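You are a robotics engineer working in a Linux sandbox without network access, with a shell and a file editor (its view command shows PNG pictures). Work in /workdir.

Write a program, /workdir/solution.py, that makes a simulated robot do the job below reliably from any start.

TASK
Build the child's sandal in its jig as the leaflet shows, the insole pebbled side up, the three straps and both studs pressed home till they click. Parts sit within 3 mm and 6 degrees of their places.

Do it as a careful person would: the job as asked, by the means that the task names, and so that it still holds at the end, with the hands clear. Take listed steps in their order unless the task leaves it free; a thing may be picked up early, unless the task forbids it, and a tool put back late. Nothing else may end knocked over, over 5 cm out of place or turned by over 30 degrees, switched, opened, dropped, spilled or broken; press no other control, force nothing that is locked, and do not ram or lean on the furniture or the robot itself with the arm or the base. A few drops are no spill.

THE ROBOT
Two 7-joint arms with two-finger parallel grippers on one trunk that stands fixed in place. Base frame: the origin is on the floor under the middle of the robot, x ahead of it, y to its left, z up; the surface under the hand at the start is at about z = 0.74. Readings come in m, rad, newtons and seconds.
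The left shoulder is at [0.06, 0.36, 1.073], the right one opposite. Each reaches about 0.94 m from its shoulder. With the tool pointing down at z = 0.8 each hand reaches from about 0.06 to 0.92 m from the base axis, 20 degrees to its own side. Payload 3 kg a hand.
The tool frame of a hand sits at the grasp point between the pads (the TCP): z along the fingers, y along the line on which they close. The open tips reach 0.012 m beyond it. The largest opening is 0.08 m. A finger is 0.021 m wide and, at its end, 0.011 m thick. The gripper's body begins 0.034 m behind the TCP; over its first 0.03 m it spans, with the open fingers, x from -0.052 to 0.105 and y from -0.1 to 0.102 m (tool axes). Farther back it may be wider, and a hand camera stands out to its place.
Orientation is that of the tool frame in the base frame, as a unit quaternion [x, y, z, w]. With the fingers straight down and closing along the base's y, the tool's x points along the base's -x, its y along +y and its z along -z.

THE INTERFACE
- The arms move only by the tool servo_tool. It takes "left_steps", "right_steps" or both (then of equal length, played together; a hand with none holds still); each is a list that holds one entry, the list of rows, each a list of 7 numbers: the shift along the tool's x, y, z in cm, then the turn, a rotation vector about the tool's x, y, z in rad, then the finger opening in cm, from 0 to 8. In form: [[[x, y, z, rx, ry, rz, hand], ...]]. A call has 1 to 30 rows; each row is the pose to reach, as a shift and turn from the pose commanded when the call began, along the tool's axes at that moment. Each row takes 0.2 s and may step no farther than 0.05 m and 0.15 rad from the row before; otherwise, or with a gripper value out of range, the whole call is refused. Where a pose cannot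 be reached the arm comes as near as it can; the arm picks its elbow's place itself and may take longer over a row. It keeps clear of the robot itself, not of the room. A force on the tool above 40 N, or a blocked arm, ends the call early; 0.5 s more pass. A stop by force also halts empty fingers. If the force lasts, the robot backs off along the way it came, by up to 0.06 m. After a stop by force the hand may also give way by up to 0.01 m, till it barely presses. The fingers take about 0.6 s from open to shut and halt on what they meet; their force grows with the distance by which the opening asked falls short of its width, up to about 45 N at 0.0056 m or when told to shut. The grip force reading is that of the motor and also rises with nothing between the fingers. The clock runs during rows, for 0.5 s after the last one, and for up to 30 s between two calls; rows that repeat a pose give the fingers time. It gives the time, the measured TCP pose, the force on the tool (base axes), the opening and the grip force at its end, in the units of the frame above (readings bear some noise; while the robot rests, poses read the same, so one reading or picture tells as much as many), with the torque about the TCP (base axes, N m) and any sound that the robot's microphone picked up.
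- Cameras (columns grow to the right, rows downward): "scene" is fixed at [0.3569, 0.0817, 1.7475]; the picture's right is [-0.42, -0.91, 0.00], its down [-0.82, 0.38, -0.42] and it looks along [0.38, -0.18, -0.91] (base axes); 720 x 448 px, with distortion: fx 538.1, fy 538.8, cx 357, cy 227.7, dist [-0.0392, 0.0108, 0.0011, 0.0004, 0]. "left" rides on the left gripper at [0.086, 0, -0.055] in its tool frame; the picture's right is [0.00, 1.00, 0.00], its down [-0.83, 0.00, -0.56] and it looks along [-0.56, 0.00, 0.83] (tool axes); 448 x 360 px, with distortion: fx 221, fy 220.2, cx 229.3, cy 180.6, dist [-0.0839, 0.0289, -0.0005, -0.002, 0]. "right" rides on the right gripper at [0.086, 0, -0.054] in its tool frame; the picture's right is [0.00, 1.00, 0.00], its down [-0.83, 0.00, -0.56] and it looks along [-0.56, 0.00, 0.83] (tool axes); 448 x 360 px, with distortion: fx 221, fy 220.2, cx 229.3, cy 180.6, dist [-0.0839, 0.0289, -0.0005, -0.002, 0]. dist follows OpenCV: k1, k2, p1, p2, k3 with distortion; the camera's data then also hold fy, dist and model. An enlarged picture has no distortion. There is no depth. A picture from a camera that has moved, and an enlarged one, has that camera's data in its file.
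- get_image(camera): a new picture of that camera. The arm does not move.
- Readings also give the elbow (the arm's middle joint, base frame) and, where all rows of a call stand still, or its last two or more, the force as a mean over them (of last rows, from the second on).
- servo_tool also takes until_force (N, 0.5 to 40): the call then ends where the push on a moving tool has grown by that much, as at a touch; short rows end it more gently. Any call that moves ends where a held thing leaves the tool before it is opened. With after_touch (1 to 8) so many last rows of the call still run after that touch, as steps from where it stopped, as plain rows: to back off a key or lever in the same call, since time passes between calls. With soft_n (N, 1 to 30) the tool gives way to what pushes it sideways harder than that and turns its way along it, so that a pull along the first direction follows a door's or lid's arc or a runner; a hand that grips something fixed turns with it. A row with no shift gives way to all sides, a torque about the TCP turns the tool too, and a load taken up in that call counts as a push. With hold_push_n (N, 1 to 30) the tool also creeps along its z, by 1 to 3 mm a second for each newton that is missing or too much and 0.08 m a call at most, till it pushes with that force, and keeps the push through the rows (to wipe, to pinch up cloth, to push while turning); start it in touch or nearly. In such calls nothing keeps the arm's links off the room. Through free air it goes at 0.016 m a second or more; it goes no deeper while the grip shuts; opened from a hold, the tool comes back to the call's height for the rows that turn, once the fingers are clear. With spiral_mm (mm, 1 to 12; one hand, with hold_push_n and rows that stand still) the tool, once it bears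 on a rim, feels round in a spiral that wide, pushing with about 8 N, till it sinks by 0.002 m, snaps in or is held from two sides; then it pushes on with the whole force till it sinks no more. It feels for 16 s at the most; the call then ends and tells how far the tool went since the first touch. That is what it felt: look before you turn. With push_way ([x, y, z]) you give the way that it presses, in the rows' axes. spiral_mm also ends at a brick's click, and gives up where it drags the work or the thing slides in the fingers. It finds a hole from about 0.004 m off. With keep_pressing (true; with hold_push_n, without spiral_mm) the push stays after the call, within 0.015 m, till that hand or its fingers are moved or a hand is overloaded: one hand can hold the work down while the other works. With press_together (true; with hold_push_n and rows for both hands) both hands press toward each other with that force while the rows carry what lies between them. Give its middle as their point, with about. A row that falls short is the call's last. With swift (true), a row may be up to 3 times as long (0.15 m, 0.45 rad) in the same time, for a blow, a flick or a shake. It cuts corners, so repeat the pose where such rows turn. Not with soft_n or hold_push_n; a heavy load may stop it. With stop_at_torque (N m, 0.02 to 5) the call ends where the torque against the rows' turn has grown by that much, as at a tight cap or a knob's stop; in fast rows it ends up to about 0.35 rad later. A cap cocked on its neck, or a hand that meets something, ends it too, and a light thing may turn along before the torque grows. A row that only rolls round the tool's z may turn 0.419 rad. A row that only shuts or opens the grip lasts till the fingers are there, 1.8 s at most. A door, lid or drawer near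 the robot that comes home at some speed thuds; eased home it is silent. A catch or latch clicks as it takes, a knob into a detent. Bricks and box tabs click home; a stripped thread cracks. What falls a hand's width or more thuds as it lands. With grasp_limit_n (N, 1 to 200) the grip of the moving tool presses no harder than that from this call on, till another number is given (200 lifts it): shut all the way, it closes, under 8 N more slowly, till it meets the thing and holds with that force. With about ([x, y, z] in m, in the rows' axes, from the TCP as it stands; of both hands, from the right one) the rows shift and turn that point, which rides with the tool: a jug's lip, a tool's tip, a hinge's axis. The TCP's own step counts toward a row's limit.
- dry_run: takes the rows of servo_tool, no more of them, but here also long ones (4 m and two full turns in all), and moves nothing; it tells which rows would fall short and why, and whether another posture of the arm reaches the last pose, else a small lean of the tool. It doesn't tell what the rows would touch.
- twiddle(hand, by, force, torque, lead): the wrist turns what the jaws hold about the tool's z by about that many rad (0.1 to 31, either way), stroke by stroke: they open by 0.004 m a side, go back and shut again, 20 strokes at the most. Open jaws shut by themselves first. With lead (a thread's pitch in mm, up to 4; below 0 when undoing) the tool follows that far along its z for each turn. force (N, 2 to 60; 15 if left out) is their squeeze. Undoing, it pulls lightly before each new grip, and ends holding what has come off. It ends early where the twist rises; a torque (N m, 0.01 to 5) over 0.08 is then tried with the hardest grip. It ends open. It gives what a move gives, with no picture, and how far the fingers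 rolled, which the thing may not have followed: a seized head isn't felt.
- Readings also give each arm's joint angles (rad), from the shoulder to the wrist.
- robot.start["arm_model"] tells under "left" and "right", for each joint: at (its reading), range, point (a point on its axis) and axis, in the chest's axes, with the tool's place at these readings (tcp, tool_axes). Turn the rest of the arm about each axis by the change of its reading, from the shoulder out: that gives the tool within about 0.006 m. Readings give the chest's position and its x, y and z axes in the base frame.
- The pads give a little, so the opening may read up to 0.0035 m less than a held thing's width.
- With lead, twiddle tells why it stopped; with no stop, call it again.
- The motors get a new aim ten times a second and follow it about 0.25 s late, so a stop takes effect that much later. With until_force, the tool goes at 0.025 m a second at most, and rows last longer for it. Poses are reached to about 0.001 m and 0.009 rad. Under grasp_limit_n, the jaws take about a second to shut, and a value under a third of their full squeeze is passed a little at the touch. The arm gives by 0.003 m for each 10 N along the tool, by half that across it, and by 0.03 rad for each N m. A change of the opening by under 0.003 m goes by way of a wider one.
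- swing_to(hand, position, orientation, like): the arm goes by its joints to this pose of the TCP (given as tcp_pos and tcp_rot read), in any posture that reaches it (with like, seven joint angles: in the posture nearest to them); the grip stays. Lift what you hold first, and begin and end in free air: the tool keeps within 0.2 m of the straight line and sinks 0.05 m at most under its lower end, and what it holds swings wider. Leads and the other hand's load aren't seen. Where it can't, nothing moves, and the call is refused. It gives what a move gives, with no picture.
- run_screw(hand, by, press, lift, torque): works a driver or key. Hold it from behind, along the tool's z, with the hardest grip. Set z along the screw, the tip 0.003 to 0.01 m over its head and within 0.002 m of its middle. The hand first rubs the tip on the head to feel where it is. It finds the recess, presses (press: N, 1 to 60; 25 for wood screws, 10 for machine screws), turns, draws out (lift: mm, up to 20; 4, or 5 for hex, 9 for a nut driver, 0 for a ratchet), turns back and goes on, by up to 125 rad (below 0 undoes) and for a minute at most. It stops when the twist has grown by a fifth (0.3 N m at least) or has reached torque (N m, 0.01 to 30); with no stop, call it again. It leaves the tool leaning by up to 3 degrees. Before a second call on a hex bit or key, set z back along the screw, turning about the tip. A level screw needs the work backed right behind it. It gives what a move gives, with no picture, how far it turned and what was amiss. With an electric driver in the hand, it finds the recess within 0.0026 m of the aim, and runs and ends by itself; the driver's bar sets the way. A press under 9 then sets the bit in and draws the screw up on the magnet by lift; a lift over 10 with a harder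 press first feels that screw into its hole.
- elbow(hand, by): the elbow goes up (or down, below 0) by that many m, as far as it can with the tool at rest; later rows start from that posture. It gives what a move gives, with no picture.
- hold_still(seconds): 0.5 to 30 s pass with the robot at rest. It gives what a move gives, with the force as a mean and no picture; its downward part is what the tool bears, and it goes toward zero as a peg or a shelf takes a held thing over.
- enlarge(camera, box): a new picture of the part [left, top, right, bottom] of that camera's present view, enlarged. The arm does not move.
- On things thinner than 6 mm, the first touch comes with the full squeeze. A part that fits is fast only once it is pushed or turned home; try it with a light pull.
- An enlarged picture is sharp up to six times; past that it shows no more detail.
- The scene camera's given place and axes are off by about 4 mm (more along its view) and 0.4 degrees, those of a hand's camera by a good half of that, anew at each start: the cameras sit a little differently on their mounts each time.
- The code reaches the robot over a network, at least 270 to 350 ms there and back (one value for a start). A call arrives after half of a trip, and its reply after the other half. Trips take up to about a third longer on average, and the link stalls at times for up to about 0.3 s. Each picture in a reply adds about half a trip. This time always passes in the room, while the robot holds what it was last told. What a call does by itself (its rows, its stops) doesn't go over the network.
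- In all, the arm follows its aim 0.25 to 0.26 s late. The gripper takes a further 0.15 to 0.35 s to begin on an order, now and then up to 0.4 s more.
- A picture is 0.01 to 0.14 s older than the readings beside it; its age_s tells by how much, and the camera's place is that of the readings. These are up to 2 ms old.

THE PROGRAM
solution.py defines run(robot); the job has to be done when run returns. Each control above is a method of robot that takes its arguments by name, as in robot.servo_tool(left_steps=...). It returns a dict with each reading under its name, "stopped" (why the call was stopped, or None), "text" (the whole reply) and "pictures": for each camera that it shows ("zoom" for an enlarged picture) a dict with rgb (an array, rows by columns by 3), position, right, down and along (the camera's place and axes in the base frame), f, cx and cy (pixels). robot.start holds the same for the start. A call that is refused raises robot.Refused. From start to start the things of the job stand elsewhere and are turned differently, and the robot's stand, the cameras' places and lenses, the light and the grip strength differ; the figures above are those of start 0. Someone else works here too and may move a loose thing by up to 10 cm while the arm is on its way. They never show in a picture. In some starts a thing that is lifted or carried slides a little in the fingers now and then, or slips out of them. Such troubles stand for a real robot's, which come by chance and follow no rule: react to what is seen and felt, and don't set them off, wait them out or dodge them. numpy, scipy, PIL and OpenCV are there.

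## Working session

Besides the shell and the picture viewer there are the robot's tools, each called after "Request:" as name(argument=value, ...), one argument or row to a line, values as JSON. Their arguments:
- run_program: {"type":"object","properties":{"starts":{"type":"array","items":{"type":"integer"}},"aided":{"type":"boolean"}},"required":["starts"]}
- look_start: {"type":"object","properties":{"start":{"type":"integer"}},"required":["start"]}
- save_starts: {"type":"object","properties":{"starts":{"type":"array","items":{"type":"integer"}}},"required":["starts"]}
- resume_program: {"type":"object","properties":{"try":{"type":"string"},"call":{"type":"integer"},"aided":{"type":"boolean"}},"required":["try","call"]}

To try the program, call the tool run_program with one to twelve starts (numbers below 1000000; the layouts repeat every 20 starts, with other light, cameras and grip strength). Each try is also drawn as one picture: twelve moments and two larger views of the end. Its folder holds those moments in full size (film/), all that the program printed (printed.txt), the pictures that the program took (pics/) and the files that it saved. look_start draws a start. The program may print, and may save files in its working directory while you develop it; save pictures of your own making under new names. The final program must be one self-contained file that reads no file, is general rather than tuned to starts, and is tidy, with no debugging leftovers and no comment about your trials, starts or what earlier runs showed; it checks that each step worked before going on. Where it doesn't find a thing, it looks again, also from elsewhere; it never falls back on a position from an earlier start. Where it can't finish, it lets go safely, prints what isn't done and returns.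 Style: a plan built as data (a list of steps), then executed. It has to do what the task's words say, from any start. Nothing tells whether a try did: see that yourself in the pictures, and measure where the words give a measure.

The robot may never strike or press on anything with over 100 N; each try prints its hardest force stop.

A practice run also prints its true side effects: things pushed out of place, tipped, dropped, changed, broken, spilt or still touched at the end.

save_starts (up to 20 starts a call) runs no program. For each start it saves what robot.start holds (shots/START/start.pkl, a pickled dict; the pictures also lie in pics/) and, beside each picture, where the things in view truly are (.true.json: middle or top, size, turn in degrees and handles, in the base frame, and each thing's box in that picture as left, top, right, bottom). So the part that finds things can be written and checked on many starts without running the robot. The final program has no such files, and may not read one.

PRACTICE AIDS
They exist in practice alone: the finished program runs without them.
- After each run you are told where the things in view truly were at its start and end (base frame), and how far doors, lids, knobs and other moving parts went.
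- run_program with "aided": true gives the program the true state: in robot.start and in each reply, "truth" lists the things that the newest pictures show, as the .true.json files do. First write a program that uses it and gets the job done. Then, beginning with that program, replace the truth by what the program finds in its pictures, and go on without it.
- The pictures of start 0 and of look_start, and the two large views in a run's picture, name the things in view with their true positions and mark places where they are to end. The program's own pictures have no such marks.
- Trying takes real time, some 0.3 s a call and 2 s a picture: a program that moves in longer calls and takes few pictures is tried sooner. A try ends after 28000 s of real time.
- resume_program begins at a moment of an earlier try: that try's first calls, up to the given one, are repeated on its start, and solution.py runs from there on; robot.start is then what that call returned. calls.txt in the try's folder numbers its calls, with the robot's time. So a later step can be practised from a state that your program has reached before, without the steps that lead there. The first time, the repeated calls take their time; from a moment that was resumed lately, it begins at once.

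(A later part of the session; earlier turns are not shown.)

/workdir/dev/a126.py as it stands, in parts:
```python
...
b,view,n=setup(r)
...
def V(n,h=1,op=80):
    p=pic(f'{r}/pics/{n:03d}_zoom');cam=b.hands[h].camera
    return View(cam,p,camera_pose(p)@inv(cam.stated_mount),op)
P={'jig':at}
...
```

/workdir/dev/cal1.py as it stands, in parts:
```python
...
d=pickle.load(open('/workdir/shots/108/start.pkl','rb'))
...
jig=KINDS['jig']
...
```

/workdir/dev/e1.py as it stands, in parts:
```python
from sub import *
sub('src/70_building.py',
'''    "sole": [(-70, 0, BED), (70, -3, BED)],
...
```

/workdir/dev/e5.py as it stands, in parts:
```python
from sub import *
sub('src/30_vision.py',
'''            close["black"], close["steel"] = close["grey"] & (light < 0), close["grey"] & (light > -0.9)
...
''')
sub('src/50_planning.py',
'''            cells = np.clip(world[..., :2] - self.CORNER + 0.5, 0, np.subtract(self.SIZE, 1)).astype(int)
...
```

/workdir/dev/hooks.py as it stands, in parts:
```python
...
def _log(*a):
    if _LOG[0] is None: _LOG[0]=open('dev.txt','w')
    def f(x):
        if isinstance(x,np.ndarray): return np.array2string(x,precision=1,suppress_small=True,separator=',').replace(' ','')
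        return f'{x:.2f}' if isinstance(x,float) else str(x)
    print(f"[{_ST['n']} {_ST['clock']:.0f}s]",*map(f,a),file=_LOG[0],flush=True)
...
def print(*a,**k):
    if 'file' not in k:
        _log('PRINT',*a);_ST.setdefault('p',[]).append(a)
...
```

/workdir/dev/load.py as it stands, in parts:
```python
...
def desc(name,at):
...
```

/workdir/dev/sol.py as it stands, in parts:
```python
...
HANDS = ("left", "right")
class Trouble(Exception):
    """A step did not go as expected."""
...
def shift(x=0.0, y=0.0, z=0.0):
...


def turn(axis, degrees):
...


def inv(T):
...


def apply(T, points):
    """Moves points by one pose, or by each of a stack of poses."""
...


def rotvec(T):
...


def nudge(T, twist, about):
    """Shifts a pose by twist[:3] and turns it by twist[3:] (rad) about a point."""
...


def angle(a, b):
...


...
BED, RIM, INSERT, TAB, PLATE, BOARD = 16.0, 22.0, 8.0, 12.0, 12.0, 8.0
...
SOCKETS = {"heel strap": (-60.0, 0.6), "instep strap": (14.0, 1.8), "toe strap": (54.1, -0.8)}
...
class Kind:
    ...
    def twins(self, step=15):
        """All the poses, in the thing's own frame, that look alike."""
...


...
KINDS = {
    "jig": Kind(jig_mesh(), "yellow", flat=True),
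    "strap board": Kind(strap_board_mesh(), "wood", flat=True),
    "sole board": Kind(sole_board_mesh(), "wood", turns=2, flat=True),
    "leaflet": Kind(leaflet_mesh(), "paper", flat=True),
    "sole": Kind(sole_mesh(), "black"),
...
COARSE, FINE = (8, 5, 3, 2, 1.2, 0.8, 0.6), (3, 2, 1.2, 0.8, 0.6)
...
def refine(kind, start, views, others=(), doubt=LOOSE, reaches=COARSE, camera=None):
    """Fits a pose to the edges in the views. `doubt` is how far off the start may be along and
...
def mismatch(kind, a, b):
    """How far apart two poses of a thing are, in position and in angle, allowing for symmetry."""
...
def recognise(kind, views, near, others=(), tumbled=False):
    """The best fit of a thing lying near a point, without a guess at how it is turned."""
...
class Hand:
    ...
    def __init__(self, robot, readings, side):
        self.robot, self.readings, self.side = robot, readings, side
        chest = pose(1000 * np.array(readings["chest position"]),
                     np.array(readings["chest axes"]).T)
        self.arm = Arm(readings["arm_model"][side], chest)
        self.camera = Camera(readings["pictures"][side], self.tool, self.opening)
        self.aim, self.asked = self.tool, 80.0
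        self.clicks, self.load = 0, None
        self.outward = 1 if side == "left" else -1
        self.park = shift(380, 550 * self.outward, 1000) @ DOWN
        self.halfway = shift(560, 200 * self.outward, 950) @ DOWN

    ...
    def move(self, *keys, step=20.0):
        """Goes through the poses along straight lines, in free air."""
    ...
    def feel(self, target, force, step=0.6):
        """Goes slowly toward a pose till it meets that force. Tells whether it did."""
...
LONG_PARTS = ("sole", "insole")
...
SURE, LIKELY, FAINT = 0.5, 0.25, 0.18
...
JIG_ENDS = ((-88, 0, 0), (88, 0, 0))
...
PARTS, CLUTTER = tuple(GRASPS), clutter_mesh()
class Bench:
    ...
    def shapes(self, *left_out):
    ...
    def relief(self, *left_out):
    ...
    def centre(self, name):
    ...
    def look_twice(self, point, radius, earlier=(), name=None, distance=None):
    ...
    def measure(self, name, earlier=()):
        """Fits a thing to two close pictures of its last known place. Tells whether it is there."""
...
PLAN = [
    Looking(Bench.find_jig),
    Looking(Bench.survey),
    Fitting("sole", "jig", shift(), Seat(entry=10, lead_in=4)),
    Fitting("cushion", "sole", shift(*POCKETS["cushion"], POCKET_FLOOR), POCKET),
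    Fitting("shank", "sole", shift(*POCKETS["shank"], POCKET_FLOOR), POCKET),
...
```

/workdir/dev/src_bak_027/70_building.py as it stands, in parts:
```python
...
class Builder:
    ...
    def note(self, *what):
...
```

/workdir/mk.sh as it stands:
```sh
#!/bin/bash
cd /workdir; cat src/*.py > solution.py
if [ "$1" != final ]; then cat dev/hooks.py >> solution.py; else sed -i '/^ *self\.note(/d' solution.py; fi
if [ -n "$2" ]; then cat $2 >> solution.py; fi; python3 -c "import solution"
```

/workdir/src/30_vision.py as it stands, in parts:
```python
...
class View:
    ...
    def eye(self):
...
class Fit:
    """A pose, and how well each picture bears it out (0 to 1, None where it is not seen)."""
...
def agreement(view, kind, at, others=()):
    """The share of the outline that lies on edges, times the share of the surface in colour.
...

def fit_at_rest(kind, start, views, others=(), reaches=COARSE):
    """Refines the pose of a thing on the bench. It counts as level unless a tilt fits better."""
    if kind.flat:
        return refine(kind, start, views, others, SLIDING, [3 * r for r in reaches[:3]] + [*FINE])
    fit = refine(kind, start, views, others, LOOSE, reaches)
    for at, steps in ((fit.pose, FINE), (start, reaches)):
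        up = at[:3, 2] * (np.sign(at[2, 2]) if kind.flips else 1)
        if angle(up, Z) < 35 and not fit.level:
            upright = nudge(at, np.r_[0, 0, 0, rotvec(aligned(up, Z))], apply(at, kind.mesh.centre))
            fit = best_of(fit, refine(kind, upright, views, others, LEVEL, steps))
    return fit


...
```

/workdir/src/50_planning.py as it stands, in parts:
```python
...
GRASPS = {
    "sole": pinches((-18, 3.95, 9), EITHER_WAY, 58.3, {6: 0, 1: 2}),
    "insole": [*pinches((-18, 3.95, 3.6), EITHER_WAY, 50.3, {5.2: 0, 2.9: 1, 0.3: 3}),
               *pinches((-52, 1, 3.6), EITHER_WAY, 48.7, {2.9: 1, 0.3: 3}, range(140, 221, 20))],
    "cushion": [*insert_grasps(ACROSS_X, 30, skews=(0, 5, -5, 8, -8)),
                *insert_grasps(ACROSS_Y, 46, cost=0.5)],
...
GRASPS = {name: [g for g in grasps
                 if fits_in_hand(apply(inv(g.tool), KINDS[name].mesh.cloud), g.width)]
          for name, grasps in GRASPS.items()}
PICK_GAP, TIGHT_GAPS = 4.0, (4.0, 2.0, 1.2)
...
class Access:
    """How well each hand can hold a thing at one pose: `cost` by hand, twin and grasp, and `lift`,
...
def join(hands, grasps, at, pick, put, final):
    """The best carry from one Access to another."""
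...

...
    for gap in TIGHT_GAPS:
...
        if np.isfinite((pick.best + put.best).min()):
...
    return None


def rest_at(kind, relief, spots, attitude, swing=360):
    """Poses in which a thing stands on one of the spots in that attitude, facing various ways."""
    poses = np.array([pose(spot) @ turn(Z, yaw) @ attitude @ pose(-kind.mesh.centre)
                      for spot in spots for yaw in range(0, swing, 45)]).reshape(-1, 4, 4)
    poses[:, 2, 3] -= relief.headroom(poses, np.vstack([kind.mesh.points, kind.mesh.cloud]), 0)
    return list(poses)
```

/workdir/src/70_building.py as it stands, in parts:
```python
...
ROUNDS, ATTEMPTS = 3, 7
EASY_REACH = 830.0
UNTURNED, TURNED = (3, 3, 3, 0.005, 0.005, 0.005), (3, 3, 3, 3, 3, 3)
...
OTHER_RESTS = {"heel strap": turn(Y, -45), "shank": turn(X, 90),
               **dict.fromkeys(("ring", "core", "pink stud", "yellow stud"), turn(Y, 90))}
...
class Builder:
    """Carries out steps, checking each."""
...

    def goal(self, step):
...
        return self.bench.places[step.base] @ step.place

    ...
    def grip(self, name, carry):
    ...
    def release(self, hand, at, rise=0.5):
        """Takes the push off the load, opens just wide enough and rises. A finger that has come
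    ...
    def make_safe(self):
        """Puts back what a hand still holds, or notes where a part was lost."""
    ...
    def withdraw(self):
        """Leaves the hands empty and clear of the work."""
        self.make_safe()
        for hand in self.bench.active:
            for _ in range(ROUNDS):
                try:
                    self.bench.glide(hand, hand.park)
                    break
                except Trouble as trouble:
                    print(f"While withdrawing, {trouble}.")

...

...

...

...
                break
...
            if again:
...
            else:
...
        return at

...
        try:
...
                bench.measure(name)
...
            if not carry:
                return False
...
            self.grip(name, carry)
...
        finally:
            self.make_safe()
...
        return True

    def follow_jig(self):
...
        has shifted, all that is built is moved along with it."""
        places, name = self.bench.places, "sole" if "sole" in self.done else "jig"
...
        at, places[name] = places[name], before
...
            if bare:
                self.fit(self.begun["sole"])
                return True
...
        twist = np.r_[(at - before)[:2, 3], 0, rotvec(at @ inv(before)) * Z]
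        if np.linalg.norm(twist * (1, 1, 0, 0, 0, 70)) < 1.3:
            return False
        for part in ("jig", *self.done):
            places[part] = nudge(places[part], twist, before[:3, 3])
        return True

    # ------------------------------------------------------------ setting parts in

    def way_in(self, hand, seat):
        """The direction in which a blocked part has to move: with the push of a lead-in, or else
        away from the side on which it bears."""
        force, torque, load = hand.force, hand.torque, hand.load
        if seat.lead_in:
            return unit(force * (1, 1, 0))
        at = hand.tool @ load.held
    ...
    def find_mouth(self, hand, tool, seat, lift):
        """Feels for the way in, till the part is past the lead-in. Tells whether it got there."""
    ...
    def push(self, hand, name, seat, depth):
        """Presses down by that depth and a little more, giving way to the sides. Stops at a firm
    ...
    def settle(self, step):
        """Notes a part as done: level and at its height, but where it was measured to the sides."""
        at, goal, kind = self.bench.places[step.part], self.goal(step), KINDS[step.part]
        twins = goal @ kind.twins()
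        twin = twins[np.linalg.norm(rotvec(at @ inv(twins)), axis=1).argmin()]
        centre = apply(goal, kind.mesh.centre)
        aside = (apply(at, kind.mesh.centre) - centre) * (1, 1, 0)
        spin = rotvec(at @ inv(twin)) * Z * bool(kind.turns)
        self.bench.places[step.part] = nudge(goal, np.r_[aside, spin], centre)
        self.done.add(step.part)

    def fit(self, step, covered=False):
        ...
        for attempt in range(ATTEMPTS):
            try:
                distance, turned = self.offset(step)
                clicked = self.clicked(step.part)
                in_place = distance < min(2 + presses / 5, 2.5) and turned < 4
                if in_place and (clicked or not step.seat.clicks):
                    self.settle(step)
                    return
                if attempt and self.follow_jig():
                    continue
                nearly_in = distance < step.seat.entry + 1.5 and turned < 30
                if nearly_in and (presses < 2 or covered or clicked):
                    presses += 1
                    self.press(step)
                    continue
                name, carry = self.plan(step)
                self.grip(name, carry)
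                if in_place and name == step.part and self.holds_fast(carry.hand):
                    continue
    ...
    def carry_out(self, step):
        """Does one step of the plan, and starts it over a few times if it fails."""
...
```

```bash
cd /workdir && python3 - <<'E'
p='src/70_building.py';s=open(p).read()
a=s.index('    def follow_jig(self):');b=s.index('    # ------------------------------------------------------------ setting parts in')
new='''    # ------------------------------------------------------------ keeping the work in its jig

    def shift_work(self, move):
        for part in self.done:
            self.bench.places[part] = move @ self.bench.places[part]

    def unseated(self, sole):
        return np.abs(apply(sole - self.bench.places["jig"], JIG_ENDS)[:, 2]).max() > 4

    def trace_sole(self):
        """A sole that has left its seat is hard to find under the insole, so this goes by the
        insole. Gives the sole's pose, as it was known if the pictures bear out no other."""
        bench, known, views = self.bench, dict(self.bench.places), self.bench.latest_views
        at = known["sole"]
        for again in (True, False) if views else ():
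            top = recognise(KINDS["insole"], views, bench.centre("sole") + 8 * Z,
                            bench.shapes("insole"), True)
            guess = top.pose @ shift(z=-BED)
            self.note("trace", top.grades, guess[:3, 3], apply(guess - known["sole"], JIG_ENDS).ravel())
            if top.grade < FAINT or guess[2, 2] < 0.9 or not self.unseated(guess):
                break
            self.shift_work(guess @ inv(bench.places["sole"]))
            if again:
                views = bench.look_twice(bench.centre("sole"), 120, name="sole") or views
            else:
                fit = refine(KINDS["sole"], guess, views, bench.shapes("sole"), NEAR, FINE[1:])
                self.note("traced", fit.grades, mismatch(KINDS["sole"], fit.pose, guess))
                at = fit.pose if fit.grade >= LIKELY else at
        bench.places.update(known)
        return at

    def reseat(self, name):
        """Lifts the sandal by that part and sets it back in the jig. Tells whether a hand could."""
        bench, step, known = self.bench, self.begun["sole"], self.bench.places[name]
        back = self.goal(step) @ inv(bench.places["sole"])
        try:
            if name != "sole":
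                bench.measure(name)
            carry = plan_lift(bench.hands, bench.relief(name), bench.relief(name, *self.done),
                              name, bench.places[name], back)
            if not carry:
                return False
            print(f"The sandal has left its seat; setting it back by the {name}.")
            self.grip(name, carry)
            hand, tool = carry.hand, back @ carry.hand.aim
            high = max(hand.aim[2, 3], tool[2, 3]) + 25
            hand.move(*(shift(z=high - end[2, 3]) @ end for end in (hand.aim, tool)), step=4)
            if self.find_mouth(hand, tool, step.seat, 0):
                self.push(hand, name, step.seat, (hand.tool - tool)[2, 3])
            self.release(hand, known)
        finally:
            self.make_safe()
            bench.places[name] = known
        self.shift_work(back)
        return True

    def follow_jig(self):
        """Tells whether the work has moved. If it has left its seat, it is put back; if the jig
        has shifted, all that is built is moved along with it."""
        places, name = self.bench.places, "sole" if "sole" in self.done else "jig"
        before, bare = places[name], "insole" not in self.begun
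        found = self.bench.measure(name)
        at, places[name] = places[name], before
        if name == "sole" and not (found or bare):
            at = self.trace_sole()
        if name == "sole" and self.unseated(at):
            if bare:
                self.fit(self.begun["sole"])
                return True
            self.shift_work(at @ inv(before))
            return any(self.reseat(part) for part in HANDLES if part == "sole" or self.clicks[part])
        twist = np.r_[(at - before)[:2, 3], 0, rotvec(at @ inv(before)) * Z]
        if np.linalg.norm(twist * (1, 1, 0, 0, 0, 70)) < 1.3:
            return False
        for part in ("jig", *self.done):
            places[part] = nudge(places[part], twist, before[:3, 3])
        return True

'''
s=s[:a]+new+s[b:]
s=s.replace('''UNTURNED, TURNED = (3, 3, 3, 0.005, 0.005, 0.005), (3, 3, 3, 3, 3, 3)
''','''UNTURNED, TURNED = (3, 3, 3, 0.005, 0.005, 0.005), (3, 3, 3, 3, 3, 3)
NEAR = (1, 1, 1, 0.5, 0.5, 0.5)
HANDLES = ("instep strap", "sole", "toe strap")
''')
s=s.replace('''    def goal(self, step):
        return''','''    def goal(self, step):
        if step.base not in self.bench.places:
            raise Trouble(f"the {step.base} is lost from sight")
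        return''')
s=s.replace('''        self.follow_jig()
        views = bench.look_twice(bench.centre("sole") + 10 * Z, 115, distance=230)
''','''        for _ in range(ROUNDS):
            if not self.follow_jig():
                break
        views = bench.look_twice(bench.centre("jig") + 21 * Z, 115, distance=230)
''')
open(p,'w').write(s)
p='src/50_planning.py';s=open(p).read()
s=s.replace('''def rest_at(kind''','''def plan_lift(hands, before, after, name, at, move):
    """The best carry that gives a thing a small move, from one relief to another, by a broad grip."""
    grasps = [replace(grasp, tool=twin @ grasp.tool)
              for twin in KINDS[name].twins() for grasp in GRASPS[name] if grasp.width > 5]
    put = Access(hands, after, grasps, (move @ at)[None], 0)
    for gap in TIGHT_GAPS:
        pick = Access(hands, before, grasps, at[None], gap)
        if np.isfinite((pick.best + put.best).min()):
            return replace(join(hands, grasps, at, pick, put, True), gap=gap)
    return None


def rest_at(kind''')
open(p,'w').write(s)
E
cd dev && export OMP_NUM_THREADS=1 OPENBLAS_NUM_THREADS=1 && cat > e126.py <<'E'
from a126 import *
Builder.note=lambda s,*a:print('  ',*a)
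B=Builder.__new__(Builder);B.bench=b
B.begun={s.part:s for s in PLAN if isinstance(s,Fitting)}
b.places.update({k:v for k,v in P.items() if k!='yellow stud'})
B.done=set(P)-{'jig','yellow stud'};B.clicks=dict.fromkeys(PARTS,1)
print(KINDS['jig'].mesh.centre,KINDS['sole'].mesh.centre)
for ns in ((491,493),(554,556),(1558,1560)):
    b.latest_views=[V(n) for n in ns];b.look_twice=lambda *a,**k:b.latest_views
    t=time.time();at=B.trace_sole();print(desc('sole',at),B.unseated(at),time.time()-t)
known=dict(b.places)
for parts in (('insole',),('insole','toe strap'),('insole','toe strap','instep strap'),('insole','toe strap','instep strap','heel strap'),('insole','toe strap','instep strap','heel strap','pink stud'),('insole','toe strap','instep strap','heel strap','pink stud','yellow stud')):
    B.done={'sole',*parts};b.places={k:v for k,v in P.items() if k in B.done or k=='jig'}
    b.places['leaflet']=shift(615+205,0,740)
    B.shift_work(at@inv(P['sole']));back=P['sole']@inv(at);out=[]
    for name in HANDLES:
        if name in B.done:
            c=plan_lift(b.hands,b.relief(name),b.relief(name,*B.done),name,b.places[name],back)
            out.append((name,c and (c.hand.side,c.gap,c.grasp.width,c.grasp.tool[:3,3].round(1).tolist(),round(angle(c.grasp.tool[:3,2],-Z)))))
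    print(parts[-1],out)
E
python3 e126.py
```

```text
0 0.7224495078258193 [615.21  15.44 752.  ] [ 1.16 -0.73 -3.44]
1 0.7653474704634637 [615.    16.01 752.  ] [ 0.93 -1.82  0.5 ]
[ 0.25 -0.63 -0.05] [-0.07 -0.8  11.  ]
   trace [0.48185429955001224, 0.46971799520569235] [615.95  24.49 751.82] [ 1.4  17.58 -0.18  0.49 -0.61 -0.18]
[614.9  15.2 763. ] yaw 0.1 tilt 0.0 False 1.4061951637268066
   trace [0.7034132112862507, 0.7193076931925798] [612.35  24.69 757.67] [-1.99 18.44 10.54 -3.32 -1.08  0.8 ]
   trace [0.745582478886515, 0.616757608780959] [612.75  23.86 759.65] [-1.66 18.2   7.65 -2.85 -2.49  7.65]
   traced [0.38977529728730254, 0.5184869021733546] (np.float64(0.897609326060245), np.float64(0.7140899812852316))
[612.8  23.5 769.9] yaw -6.8 tilt 0.7 True 2.772249460220337
   trace [0.5555483666023244, 0.5617361294139727] [619.39  20.31 758.12] [ 4.85 13.39  6.12  3.93 -4.79  6.12]
   trace [0.7352506428754874, 0.6043714156969521] [615.89  20.48 758.4 ] [ 1.29 13.01  6.4   0.49 -4.07  6.4 ]
   traced [0.5930900388434438, 0.5862428513584461] (np.float64(0.8111103005565675), np.float64(1.1898508763755915))
[616.1  20.1 768.8] yaw -5.2 tilt 1.2 True 2.750774383544922
insole [('sole', ('left', 4.0, 58.3, [-18.0, 4.0, 15.0], 0))]
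toe strap [('sole', ('left', 4.0, 58.3, [-18.0, 4.0, 15.0], 0)), ('toe strap', ('left', 4.0, 21.0, [-0.0, 0.0, 30.0], 0))]
instep strap [('instep strap', ('left', 4.0, 24.0, [0.0, 0.0, 45.8], 0)), ('sole', ('right', 4.0, 58.3, [-16.0, 4.0, 16.1], 20)), ('toe strap', None)]
heel strap [('instep strap', ('left', 4.0, 24.0, [0.0, 0.0, 45.8], 0)), ('sole', None), ('toe strap', None)]
pink stud [('instep strap', ('left', 4.0, 24.0, [0.0, 9.9, 46.6], 10)), ('sole', None), ('toe strap', None)]
yellow stud [('instep strap', ('left', 4.0, 24.0, [0.0, 18.0, 47.9], 0)), ('sole', None), ('toe strap', None)]
```

```bash
cd /workdir && python3 - <<'E'
p='src/70_building.py';s=open(p).read()
a=s.index('    def trace_sole(self):');b=s.index('    def reseat(self, name):')
new='''    def work_grade(self, move, views):
        """How well the views bear out the large parts of the work, after that move."""
        bench, grades = self.bench, []
        self.shift_work(move)
        for name in self.done.intersection(LARGE_PARTS):
            at, others = bench.places[name], bench.shapes(name)
            grades.append(Fit(at, [agreement(v, KINDS[name], at, others) for v in views]).grade)
        self.shift_work(inv(move))
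        return np.mean(grades)

    def work_moves(self, views, search):
        """The moves that the work may have made, going by each of its large parts."""
        bench, moves = self.bench, [np.eye(4)]
        for name in filter(self.begun.get, LARGE_PARTS):
            kind, others = KINDS[name], bench.shapes(name)
            at = bench.places["sole"] @ self.begun[name].place
            fits = [refine(kind, at, views, others)]
            fits += [recognise(kind, views, apply(at, kind.mesh.centre), others, tumbled)
                     for tumbled in (False, True) if search]
            moves += [nearest_twin(kind, fit.pose, at) @ inv(at) for fit in fits]
        return [move for move in moves if move[2, 2] > 0.9]

    def trace_sole(self):
        """A sole that has left its seat is hard to find under the other parts, so this goes by
        those as well. Gives its pose; the known one, unless the pictures show it unseated."""
        bench, known, views = self.bench, dict(self.bench.places), self.bench.latest_views
        for search, look_again in ((True, False), (False, True), (True, False), (False, False)):
            moves = self.work_moves(views, search)
            grades = [self.work_grade(move, views) for move in moves]
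            self.shift_work(moves[np.argmax(grades)])
            self.note("trace", max(grades), grades[0], apply(bench.places["sole"] - known["sole"], JIG_ENDS).ravel())
            if look_again:
                views = bench.look_twice(bench.centre("sole"), 120, name="sole") or views
        at = bench.places["sole"]
        bench.places.update(known)
        return at if max(grades) > LIKELY and self.unseated(at) else known["sole"]

'''
s=s[:a]+new+s[b:]
s=s.replace('''NEAR = (1, 1, 1, 0.5, 0.5, 0.5)
HANDLES = ("instep strap", "sole", "toe strap")
''','''LARGE_PARTS, HANDLES = (*LONG_PARTS, *SOCKETS), ("instep strap", "sole", "toe strap")
''')
s=s.replace('''        twins = goal @ kind.twins()
        twin = twins[np.linalg.norm(rotvec(at @ inv(twins)), axis=1).argmin()]
        centre = apply(goal''','''        centre = apply(goal''')
s=s.replace("spin = rotvec(at @ inv(twin)) * Z","spin = rotvec(at @ inv(nearest_twin(kind, goal, at))) * Z")
s=s.replace('''        if name == "sole" and not (found or bare):''','''        if name == "sole" and self.bench.latest_views and not (found or bare):''')
open(p,'w').write(s)
p='src/30_vision.py';s=open(p).read()
s=s.replace('''def fit_at_rest(kind''','''def nearest_twin(kind, at, like):
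    """Of the poses that look the same as the first, the one that is turned most like the second."""
    twins = at @ kind.twins()
    return twins[np.linalg.norm(rotvec(like @ inv(twins)), axis=1).argmin()]


def fit_at_rest(kind''')
open(p,'w').write(s)
E
cd dev && export OMP_NUM_THREADS=1 OPENBLAS_NUM_THREADS=1 && sed -i 's/^known=dict(b.places)/sys.exit()/; s/((491,493),(554,556),(1558,1560))/((491,493),(554,556),(1558,1560),(481,483))/; s/Builder.note=lambda s,\*a:print(.  .,\*a)/Builder.note=lambda s,*a:print("  ",*[np.round(x,2) if not isinstance(x,str) else x for x in a])/' e126.py && python3 e126.py; cat r88.py
```

```text
0 0.7224495078258193 [615.21  15.44 752.  ] [ 1.16 -0.73 -3.44]
1 0.7653474704634637 [615.    16.01 752.  ] [ 0.93 -1.82  0.5 ]
[ 0.25 -0.63 -0.05] [-0.07 -0.8  11.  ]
   trace 0.68 0.15 [-3.21 18.99  9.67 -4.63 -1.16 -0.39]
   trace 0.68 0.68 [-3.2  19.02  9.66 -4.62 -1.18 -0.39]
   trace 0.68 0.68 [-3.2  19.02  9.66 -4.62 -1.18 -0.39]
   trace 0.68 0.68 [-3.2  19.02  9.66 -4.62 -1.18 -0.39]
[611.5  23.9 767.6] yaw -6.5 tilt 3.5 True 29.729007244110107
   trace 0.64 0.16 [-1.99 18.43 10.54 -3.32 -1.05  0.77]
   trace 0.64 0.64 [-1.99 18.43 10.54 -3.32 -1.05  0.77]
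   trace 0.64 0.64 [-1.99 18.43 10.54 -3.32 -1.05  0.77]
   trace 0.64 0.64 [-1.99 18.43 10.54 -3.32 -1.05  0.77]
[612.8  23.6 768.6] yaw -6.3 tilt 3.4 True 29.544278383255005
   trace 0.66 0.2 [ 1.02 12.84  9.87  0.22 -2.06  1.82]
   trace 0.67 0.66 [ 1.08 12.72 10.03  0.29 -1.7   1.18]
   trace 0.67 0.67 [ 1.08 12.72 10.03  0.29 -1.7   1.18]
   trace 0.67 0.67 [ 1.08 12.72 10.03  0.29 -1.7   1.18]
[616.1  20.4 768.6] yaw -4.6 tilt 3.3 True 28.676177978515625
   trace 0.39 0.32 [-1.05  0.4  -5.2  -1.05 -0.06 -5.2 ]
   trace 0.39 0.39 [-1.05  0.4  -5.2  -1.05 -0.06 -5.2 ]
   trace 0.4 0.39 [-0.98  0.64 -5.23 -0.98 -0.2  -5.23]
   trace 0.4 0.4 [-0.98  0.64 -5.23 -0.98 -0.2  -5.23]
[613.9  15.4 757.8] yaw -0.2 tilt 0.0 True 22.902384281158447
from load import *
from rp import *
np.set_printoptions(precision=2,suppress=True,linewidth=180)
run='040_start88'
R=records(run);st=unpack(R[0][2])
class Rb: start=st
B=Builder(Rb);b=B.bench
M=[];f=open(f'/workdir/runs/{run}/meas.pkl','rb')
while True:
    try: M.append(pickle.load(f))
    except EOFError: break
b.places=dict(M[-1][2]);B.done={'sole','cushion','shank','ring','core','insole','toe strap','instep strap'}
name='heel strap';at=b.places[name];kind=KINDS[name]
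print(b.places['leaflet'][:3,3],b.centre(name))
relief=b.relief(name)
if __name__=='__main__':
  for label,grasps in (('std',GRASPS[name]),('rough',rough_grasps(name,at))):
    for gap in (4,1.2):
        A=Access(b.hands,relief,grasps,at[None],gap)
        print(label,gap,len(grasps),'clear',A.clear.sum(),'ok',np.isfinite(A.cost).sum())
        T=A.tools[A.clear];arm=b.hands[1].arm
        q,s=arm.solve(T);tools,pts,_=arm.forward(q);e=np.linalg.norm((tools-T)[:,:3,3],axis=1)
        for k in np.argsort(e)[:5]: print(round(e[k],1),T[k,:3,2],q[k],pts[k,5,2],s[k])
```

```bash
cd /workdir && python3 - <<'E'
p='src/70_building.py';s=open(p).read()
a=s.index('    def work_grade(self');b=s.index('    def reseat(self, name):')
new='''    def work_grade(self, views, move=np.eye(4)):
        """How well the views bear out the large parts of the work, after that move."""
        bench, grades = self.bench, []
        self.shift_work(move)
        for name in self.done.intersection(LARGE_PARTS):
            at, others = bench.places[name], bench.shapes(name)
            grades.append(Fit(at, [agreement(v, KINDS[name], at, others) for v in views]).grade)
        self.shift_work(inv(move))
        return np.mean(grades)

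    def likeliest_move(self, views):
        """The move of the work that best fits the views, of those that its large parts suggest."""
        bench, moves = self.bench, [np.eye(4)]
        for name in filter(self.begun.get, LARGE_PARTS):
            kind, others = KINDS[name], bench.shapes(name)
            at = bench.places["sole"] @ self.begun[name].place
            fits = [recognise(kind, views, apply(at, kind.mesh.centre), others, tumbled)
                    for tumbled in (False, True)] + [refine(kind, at, views, others)]
            moves += [nearest_twin(kind, fit.pose, at) @ inv(at) for fit in fits]
        return max((move for move in moves if move[2, 2] > 0.9),
                   key=lambda move: self.work_grade(views, move))

    def trace_sole(self):
        """A sole that has left its seat is hard to find under the other parts, so this goes by
        those as well. Gives its pose: the known one, unless the pictures show it unseated."""
        bench, known, views = self.bench, dict(self.bench.places), self.bench.latest_views
        for _ in range(ROUNDS):
            self.note("trace", self.work_grade(views), apply(bench.places["sole"] - known["sole"], JIG_ENDS).ravel())
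            if self.work_grade(views) < SURE:
                self.shift_work(self.likeliest_move(views))
                views = bench.look_twice(bench.centre("sole"), 120, name="sole") or views
        at, sure = bench.places["sole"], self.work_grade(views) >= SURE
        bench.places.update(known)
        return at if sure and self.unseated(at) else known["sole"]

'''
s=s[:a]+new+s[b:]
open(p,'w').write(s)
E
cd dev && export OMP_NUM_THREADS=1 OPENBLAS_NUM_THREADS=1 && cat > f126.py <<'E'
from a126 import *
pickle.dump(dict(P=P,err=[h.camera.error for h in b.hands],white=[h.camera.white for h in b.hands]),open('/workdir/dev/st126.pkl','wb'))
print(repr(P['jig'].round(5).tolist()));print([h.camera.error.round(6).tolist() for h in b.hands]);print([h.camera.white.round(1).tolist() for h in b.hands])
d_=dict(jig=P['jig'].tolist(),err=[h.camera.error.tolist() for h in b.hands],white=[h.camera.white.tolist() for h in b.hands],arm=d['arm_model'])
open('/workdir/dev/st126.txt','w').write('_S='+repr(json.loads(json.dumps(d_,default=lambda x:x.tolist())))+'\n')
E
python3 f126.py >/dev/null; cat > x_knock.py <<'E'
def displace(B,name,move):
    """dev: sets the sandal down somewhere else without telling the builder"""
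    b=B.bench;known=b.places[name]
    c=plan_lift(b.hands,b.relief(name),b.relief(name,*B.done),name,known,shift(z=12)@move)
    if not c: _log('cannot displace');return
    B.grip(name,c);h=c.hand;tool=move@h.aim
    h.move(shift(z=25)@h.aim,shift(z=25)@tool,step=4)
    h.feel(shift(z=-14)@tool,3,step=1.2)
    B.release(h,known,1.0);_log('DISPLACED')
def about(B,x,yaw,dx=0,dy=0):
    return nudge(np.eye(4),np.r_[dx,dy,0,0,0,np.radians(yaw)],apply(B.bench.places['sole'],(x,0,0)))
E
cat > x_126.py <<'E'
def _run(robot):
    st=dict(robot.start);pics={}
    for s in HANDS:
        r=robot.get_image(camera=s);pics[s]=r['pictures'][s]
    st['pictures']=pics;st.setdefault('arm_model',_S['arm']);robot.start=st
    B=Builder(robot);b=B.bench
    for h,e,w in zip(b.hands,_S['err'],_S['white']): h.camera.error=np.array(e);h.camera.white=np.array(w)
    b.places['jig']=np.array(_S['jig']);b.places['leaflet']=shift(920-96.5,-11,740)@turn(Z,2)
    b.places['strap board']=shift(607,-211,748)@turn(Z,2);b.places['sole board']=shift(597,238,748)@turn(Z,3)
    b.places['yellow stud']=shift(627,-246,748)
    for s in PLAN[2:-2]:
        if isinstance(s,Fitting): b.places[s.part]=B.goal(s);B.begun[s.part]=s;B.done.add(s.part);B.clicks[s.part]=int(s.seat.clicks)
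    b.active=[b.hands[0]]
    displace(B,'instep strap',about(B,85,-6.5))
    B.carry_out(PLAN[-2])
    displace(B,'instep strap',about(B,0,8,-10,45))
    B.carry_out(PLAN[-1])
    print('done',sorted(B.done));B.withdraw()
E
cat st126.txt x_knock.py x_126.py > x.py; cd .. && ./mk.sh dev dev/x.py
```

```text
(no output)
```

Request:
resume_program(
  try="050_start126",
  call=437,
  aided=true,
)

```text
start 126: the program ran to its end; ended at 1390 s after 331 calls; force stops 12, the hardest at 60 N; side effects: none; picture: runs/052_start126/film.png
truly, at the start (base frame, m): sandal jig middle [0.615, 0.015, 0.751], turned -90.0 degrees; sandal sole middle [0.599, 0.177, 0.769], turned -87.0 degrees; heel ring middle [0.505, -0.305, 0.76], turned -88.0 degrees; heel core middle [0.493, -0.246, 0.76], turned -88.0 degrees; shank middle [0.585, -0.302, 0.76], turned -88.0 degrees; ball cushion middle [0.662, -0.294, 0.76], turned -88.0 degrees; sandal insole middle [0.594, 0.302, 0.762], turned -87.0 degrees; toe strap middle [0.708, -0.125, 0.774], turned 16.0 degrees; instep strap middle [0.647, -0.217, 0.782], turned 173.0 degrees; heel strap middle [0.678, -0.411, 0.752], turned 3.0 degrees; pink stud middle [0.804, -0.313, 0.746], turned -16.0 degrees; yellow stud middle [0.569, -0.166, 0.754], turned -121.0 degrees; sole board middle [0.597, 0.238, 0.749], turned -87.0 degrees; strap board middle [0.607, -0.211, 0.766], turned -88.0 degrees; sandal leaflet middle [0.92, -0.011, 0.873], turned -88.0 degrees; yellow duster middle [0.601, -0.574, 0.754]
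truly, at the end (base frame, m): sandal jig middle [0.615, 0.015, 0.751], turned -90.0 degrees; sandal sole middle [0.644, -0.169, 0.751], turned -81.0 degrees; sandal insole middle [0.643, -0.169, 0.76], turned -81.0 degrees; toe strap middle [0.697, -0.161, 0.776], turned 99.0 degrees; instep strap middle [0.657, -0.165, 0.784], turned -81.0 degrees; heel strap middle [0.565, -0.18, 0.779], turned -81.0 degrees; pink stud middle [0.697, -0.161, 0.802], turned 0.0 degrees; yellow stud middle [0.538, 0.013, 0.758], turned -105.0 degrees; sole board middle [0.597, 0.238, 0.749], turned -87.0 degrees; yellow-banded insole pair middle [0.494, 0.62, 0.749], turned -177.0 degrees; green-banded insole pair middle [0.588, 0.62, 0.749], turned 178.0 degrees; orange-banded insole pair middle [0.682, 0.62, 0.749], turned -178.0 degrees; sample box right inner wall middle [0.589, 0.803, 0.741], turned to 0.0 degrees (shut 90.0, open 0.0); sample box right wall top middle [0.589, 0.842, 0.741], turned to 0.0 degrees (shut 90.0, open 0.0); sample label middle [0.783, 0.605, 0.815], turned -90.0 degrees; sample box right front ear middle [0.498, 0.897, 0.741], turned to -0.0 degrees (shut 90.0, open 0.0)
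truly, parts that move: sample box right inner wall turns from 90 (shut) to 0 (open) degrees: 0 at the start, 0 to 0 on the way, 0 at the end; sample box right wall top turns from 90 (shut) to 0 (open) degrees: 0 at the start, 0 to 0 on the way, 0 at the end; sample box right back ear turns from 90 (shut) to 0 (open) degrees: 0 at the start, 0 to 0 on the way, 0 at the end; sample box right lid wing turns from 90 (shut) to 0 (open) degrees: 0 at the start, 0 to 0 on the way, 0 at the end; sample box back wall turns from 90 (shut) to 0 (open) degrees: -0 at the start, -0 to -0 on the way, -0 at the end; sample box right front ear turns from 90 (shut) to 0 (open) degrees: -0 at the start, -0 to -0 on the way, -0 at the end; sample box right outer wall turns from 90 (shut) to 0 (open) degrees: -0 at the start, -0 to -0 on the way, -0 at the end; sample box front wall turns from 90 (shut) to 0 (open) degrees: -0 at the start, -0 to -0 on the way, -0 at the end
ting the yellow stud back, the right hand was stopped (stopped (right hand): the force on the tool passed its limit at 50 N (the readings are from after the stop); the commanded pose is now the measured one).
Starting the step over, because the yellow stud found no way in.
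While putting the yellow stud back, the right hand was stopped (stopped (right hand): the force on the tool passed its limit at 45 N (the readings are from after the stop); the commanded pose is now the measured one).
While putting the yellow stud back, the right hand was stopped (stopped (right hand): the force on the tool passed its limit at 49 N (the readings are from after the stop); the commanded pose is now the measured one).
While putting the yellow stud back, the right hand was stopped (stopped (right hand): the force on the tool passed its limit at 49 N (the readings are from after the stop); the commanded pose is now the measured one).
yellow stud: the yellow stud is nowhere in sight; looking again.
While putting the yellow stud back, the right hand was stopped (stopped (right hand): the force on the tool passed its limit at 40 N (the readings are from after the stop); the commanded pose is now the measured one).
While putting the yellow stud back, the right hand was stopped (stopped (right hand): the force on the tool passed its limit at 43 N (the readings are from after the stop); the commanded pose is now the measured one).
While putting the yellow stud back, the right hand was stopped (stopped (right hand): the force on the tool passed its limit at 60 N (the readings are from after the stop); the commanded pose is now the measured one).
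Starting the step over, because the yellow stud is nowhere in sight.
While putting the yellow stud back, the right hand was stopped (stopped (right hand): the force on the tool passed its limit at 40 N (the readings are from after the stop); the commanded pose is now the measured one).
While putting the yellow stud back, the right hand was stopped (stopped (right hand): the force on the tool passed its limit at 40 N (the readings are from after the stop); the commanded pose is now the measured one).
While putting the yellow stud back, the right hand was stopped (stopped (right hand): the force on the tool passed its limit at 40 N (the readings are from after the stop); the commanded pose is now the measured one).
yellow stud: the yellow stud is nowhere in sight; looking again.
yellow stud: the yellow stud is nowhere in sight; looking again.
```

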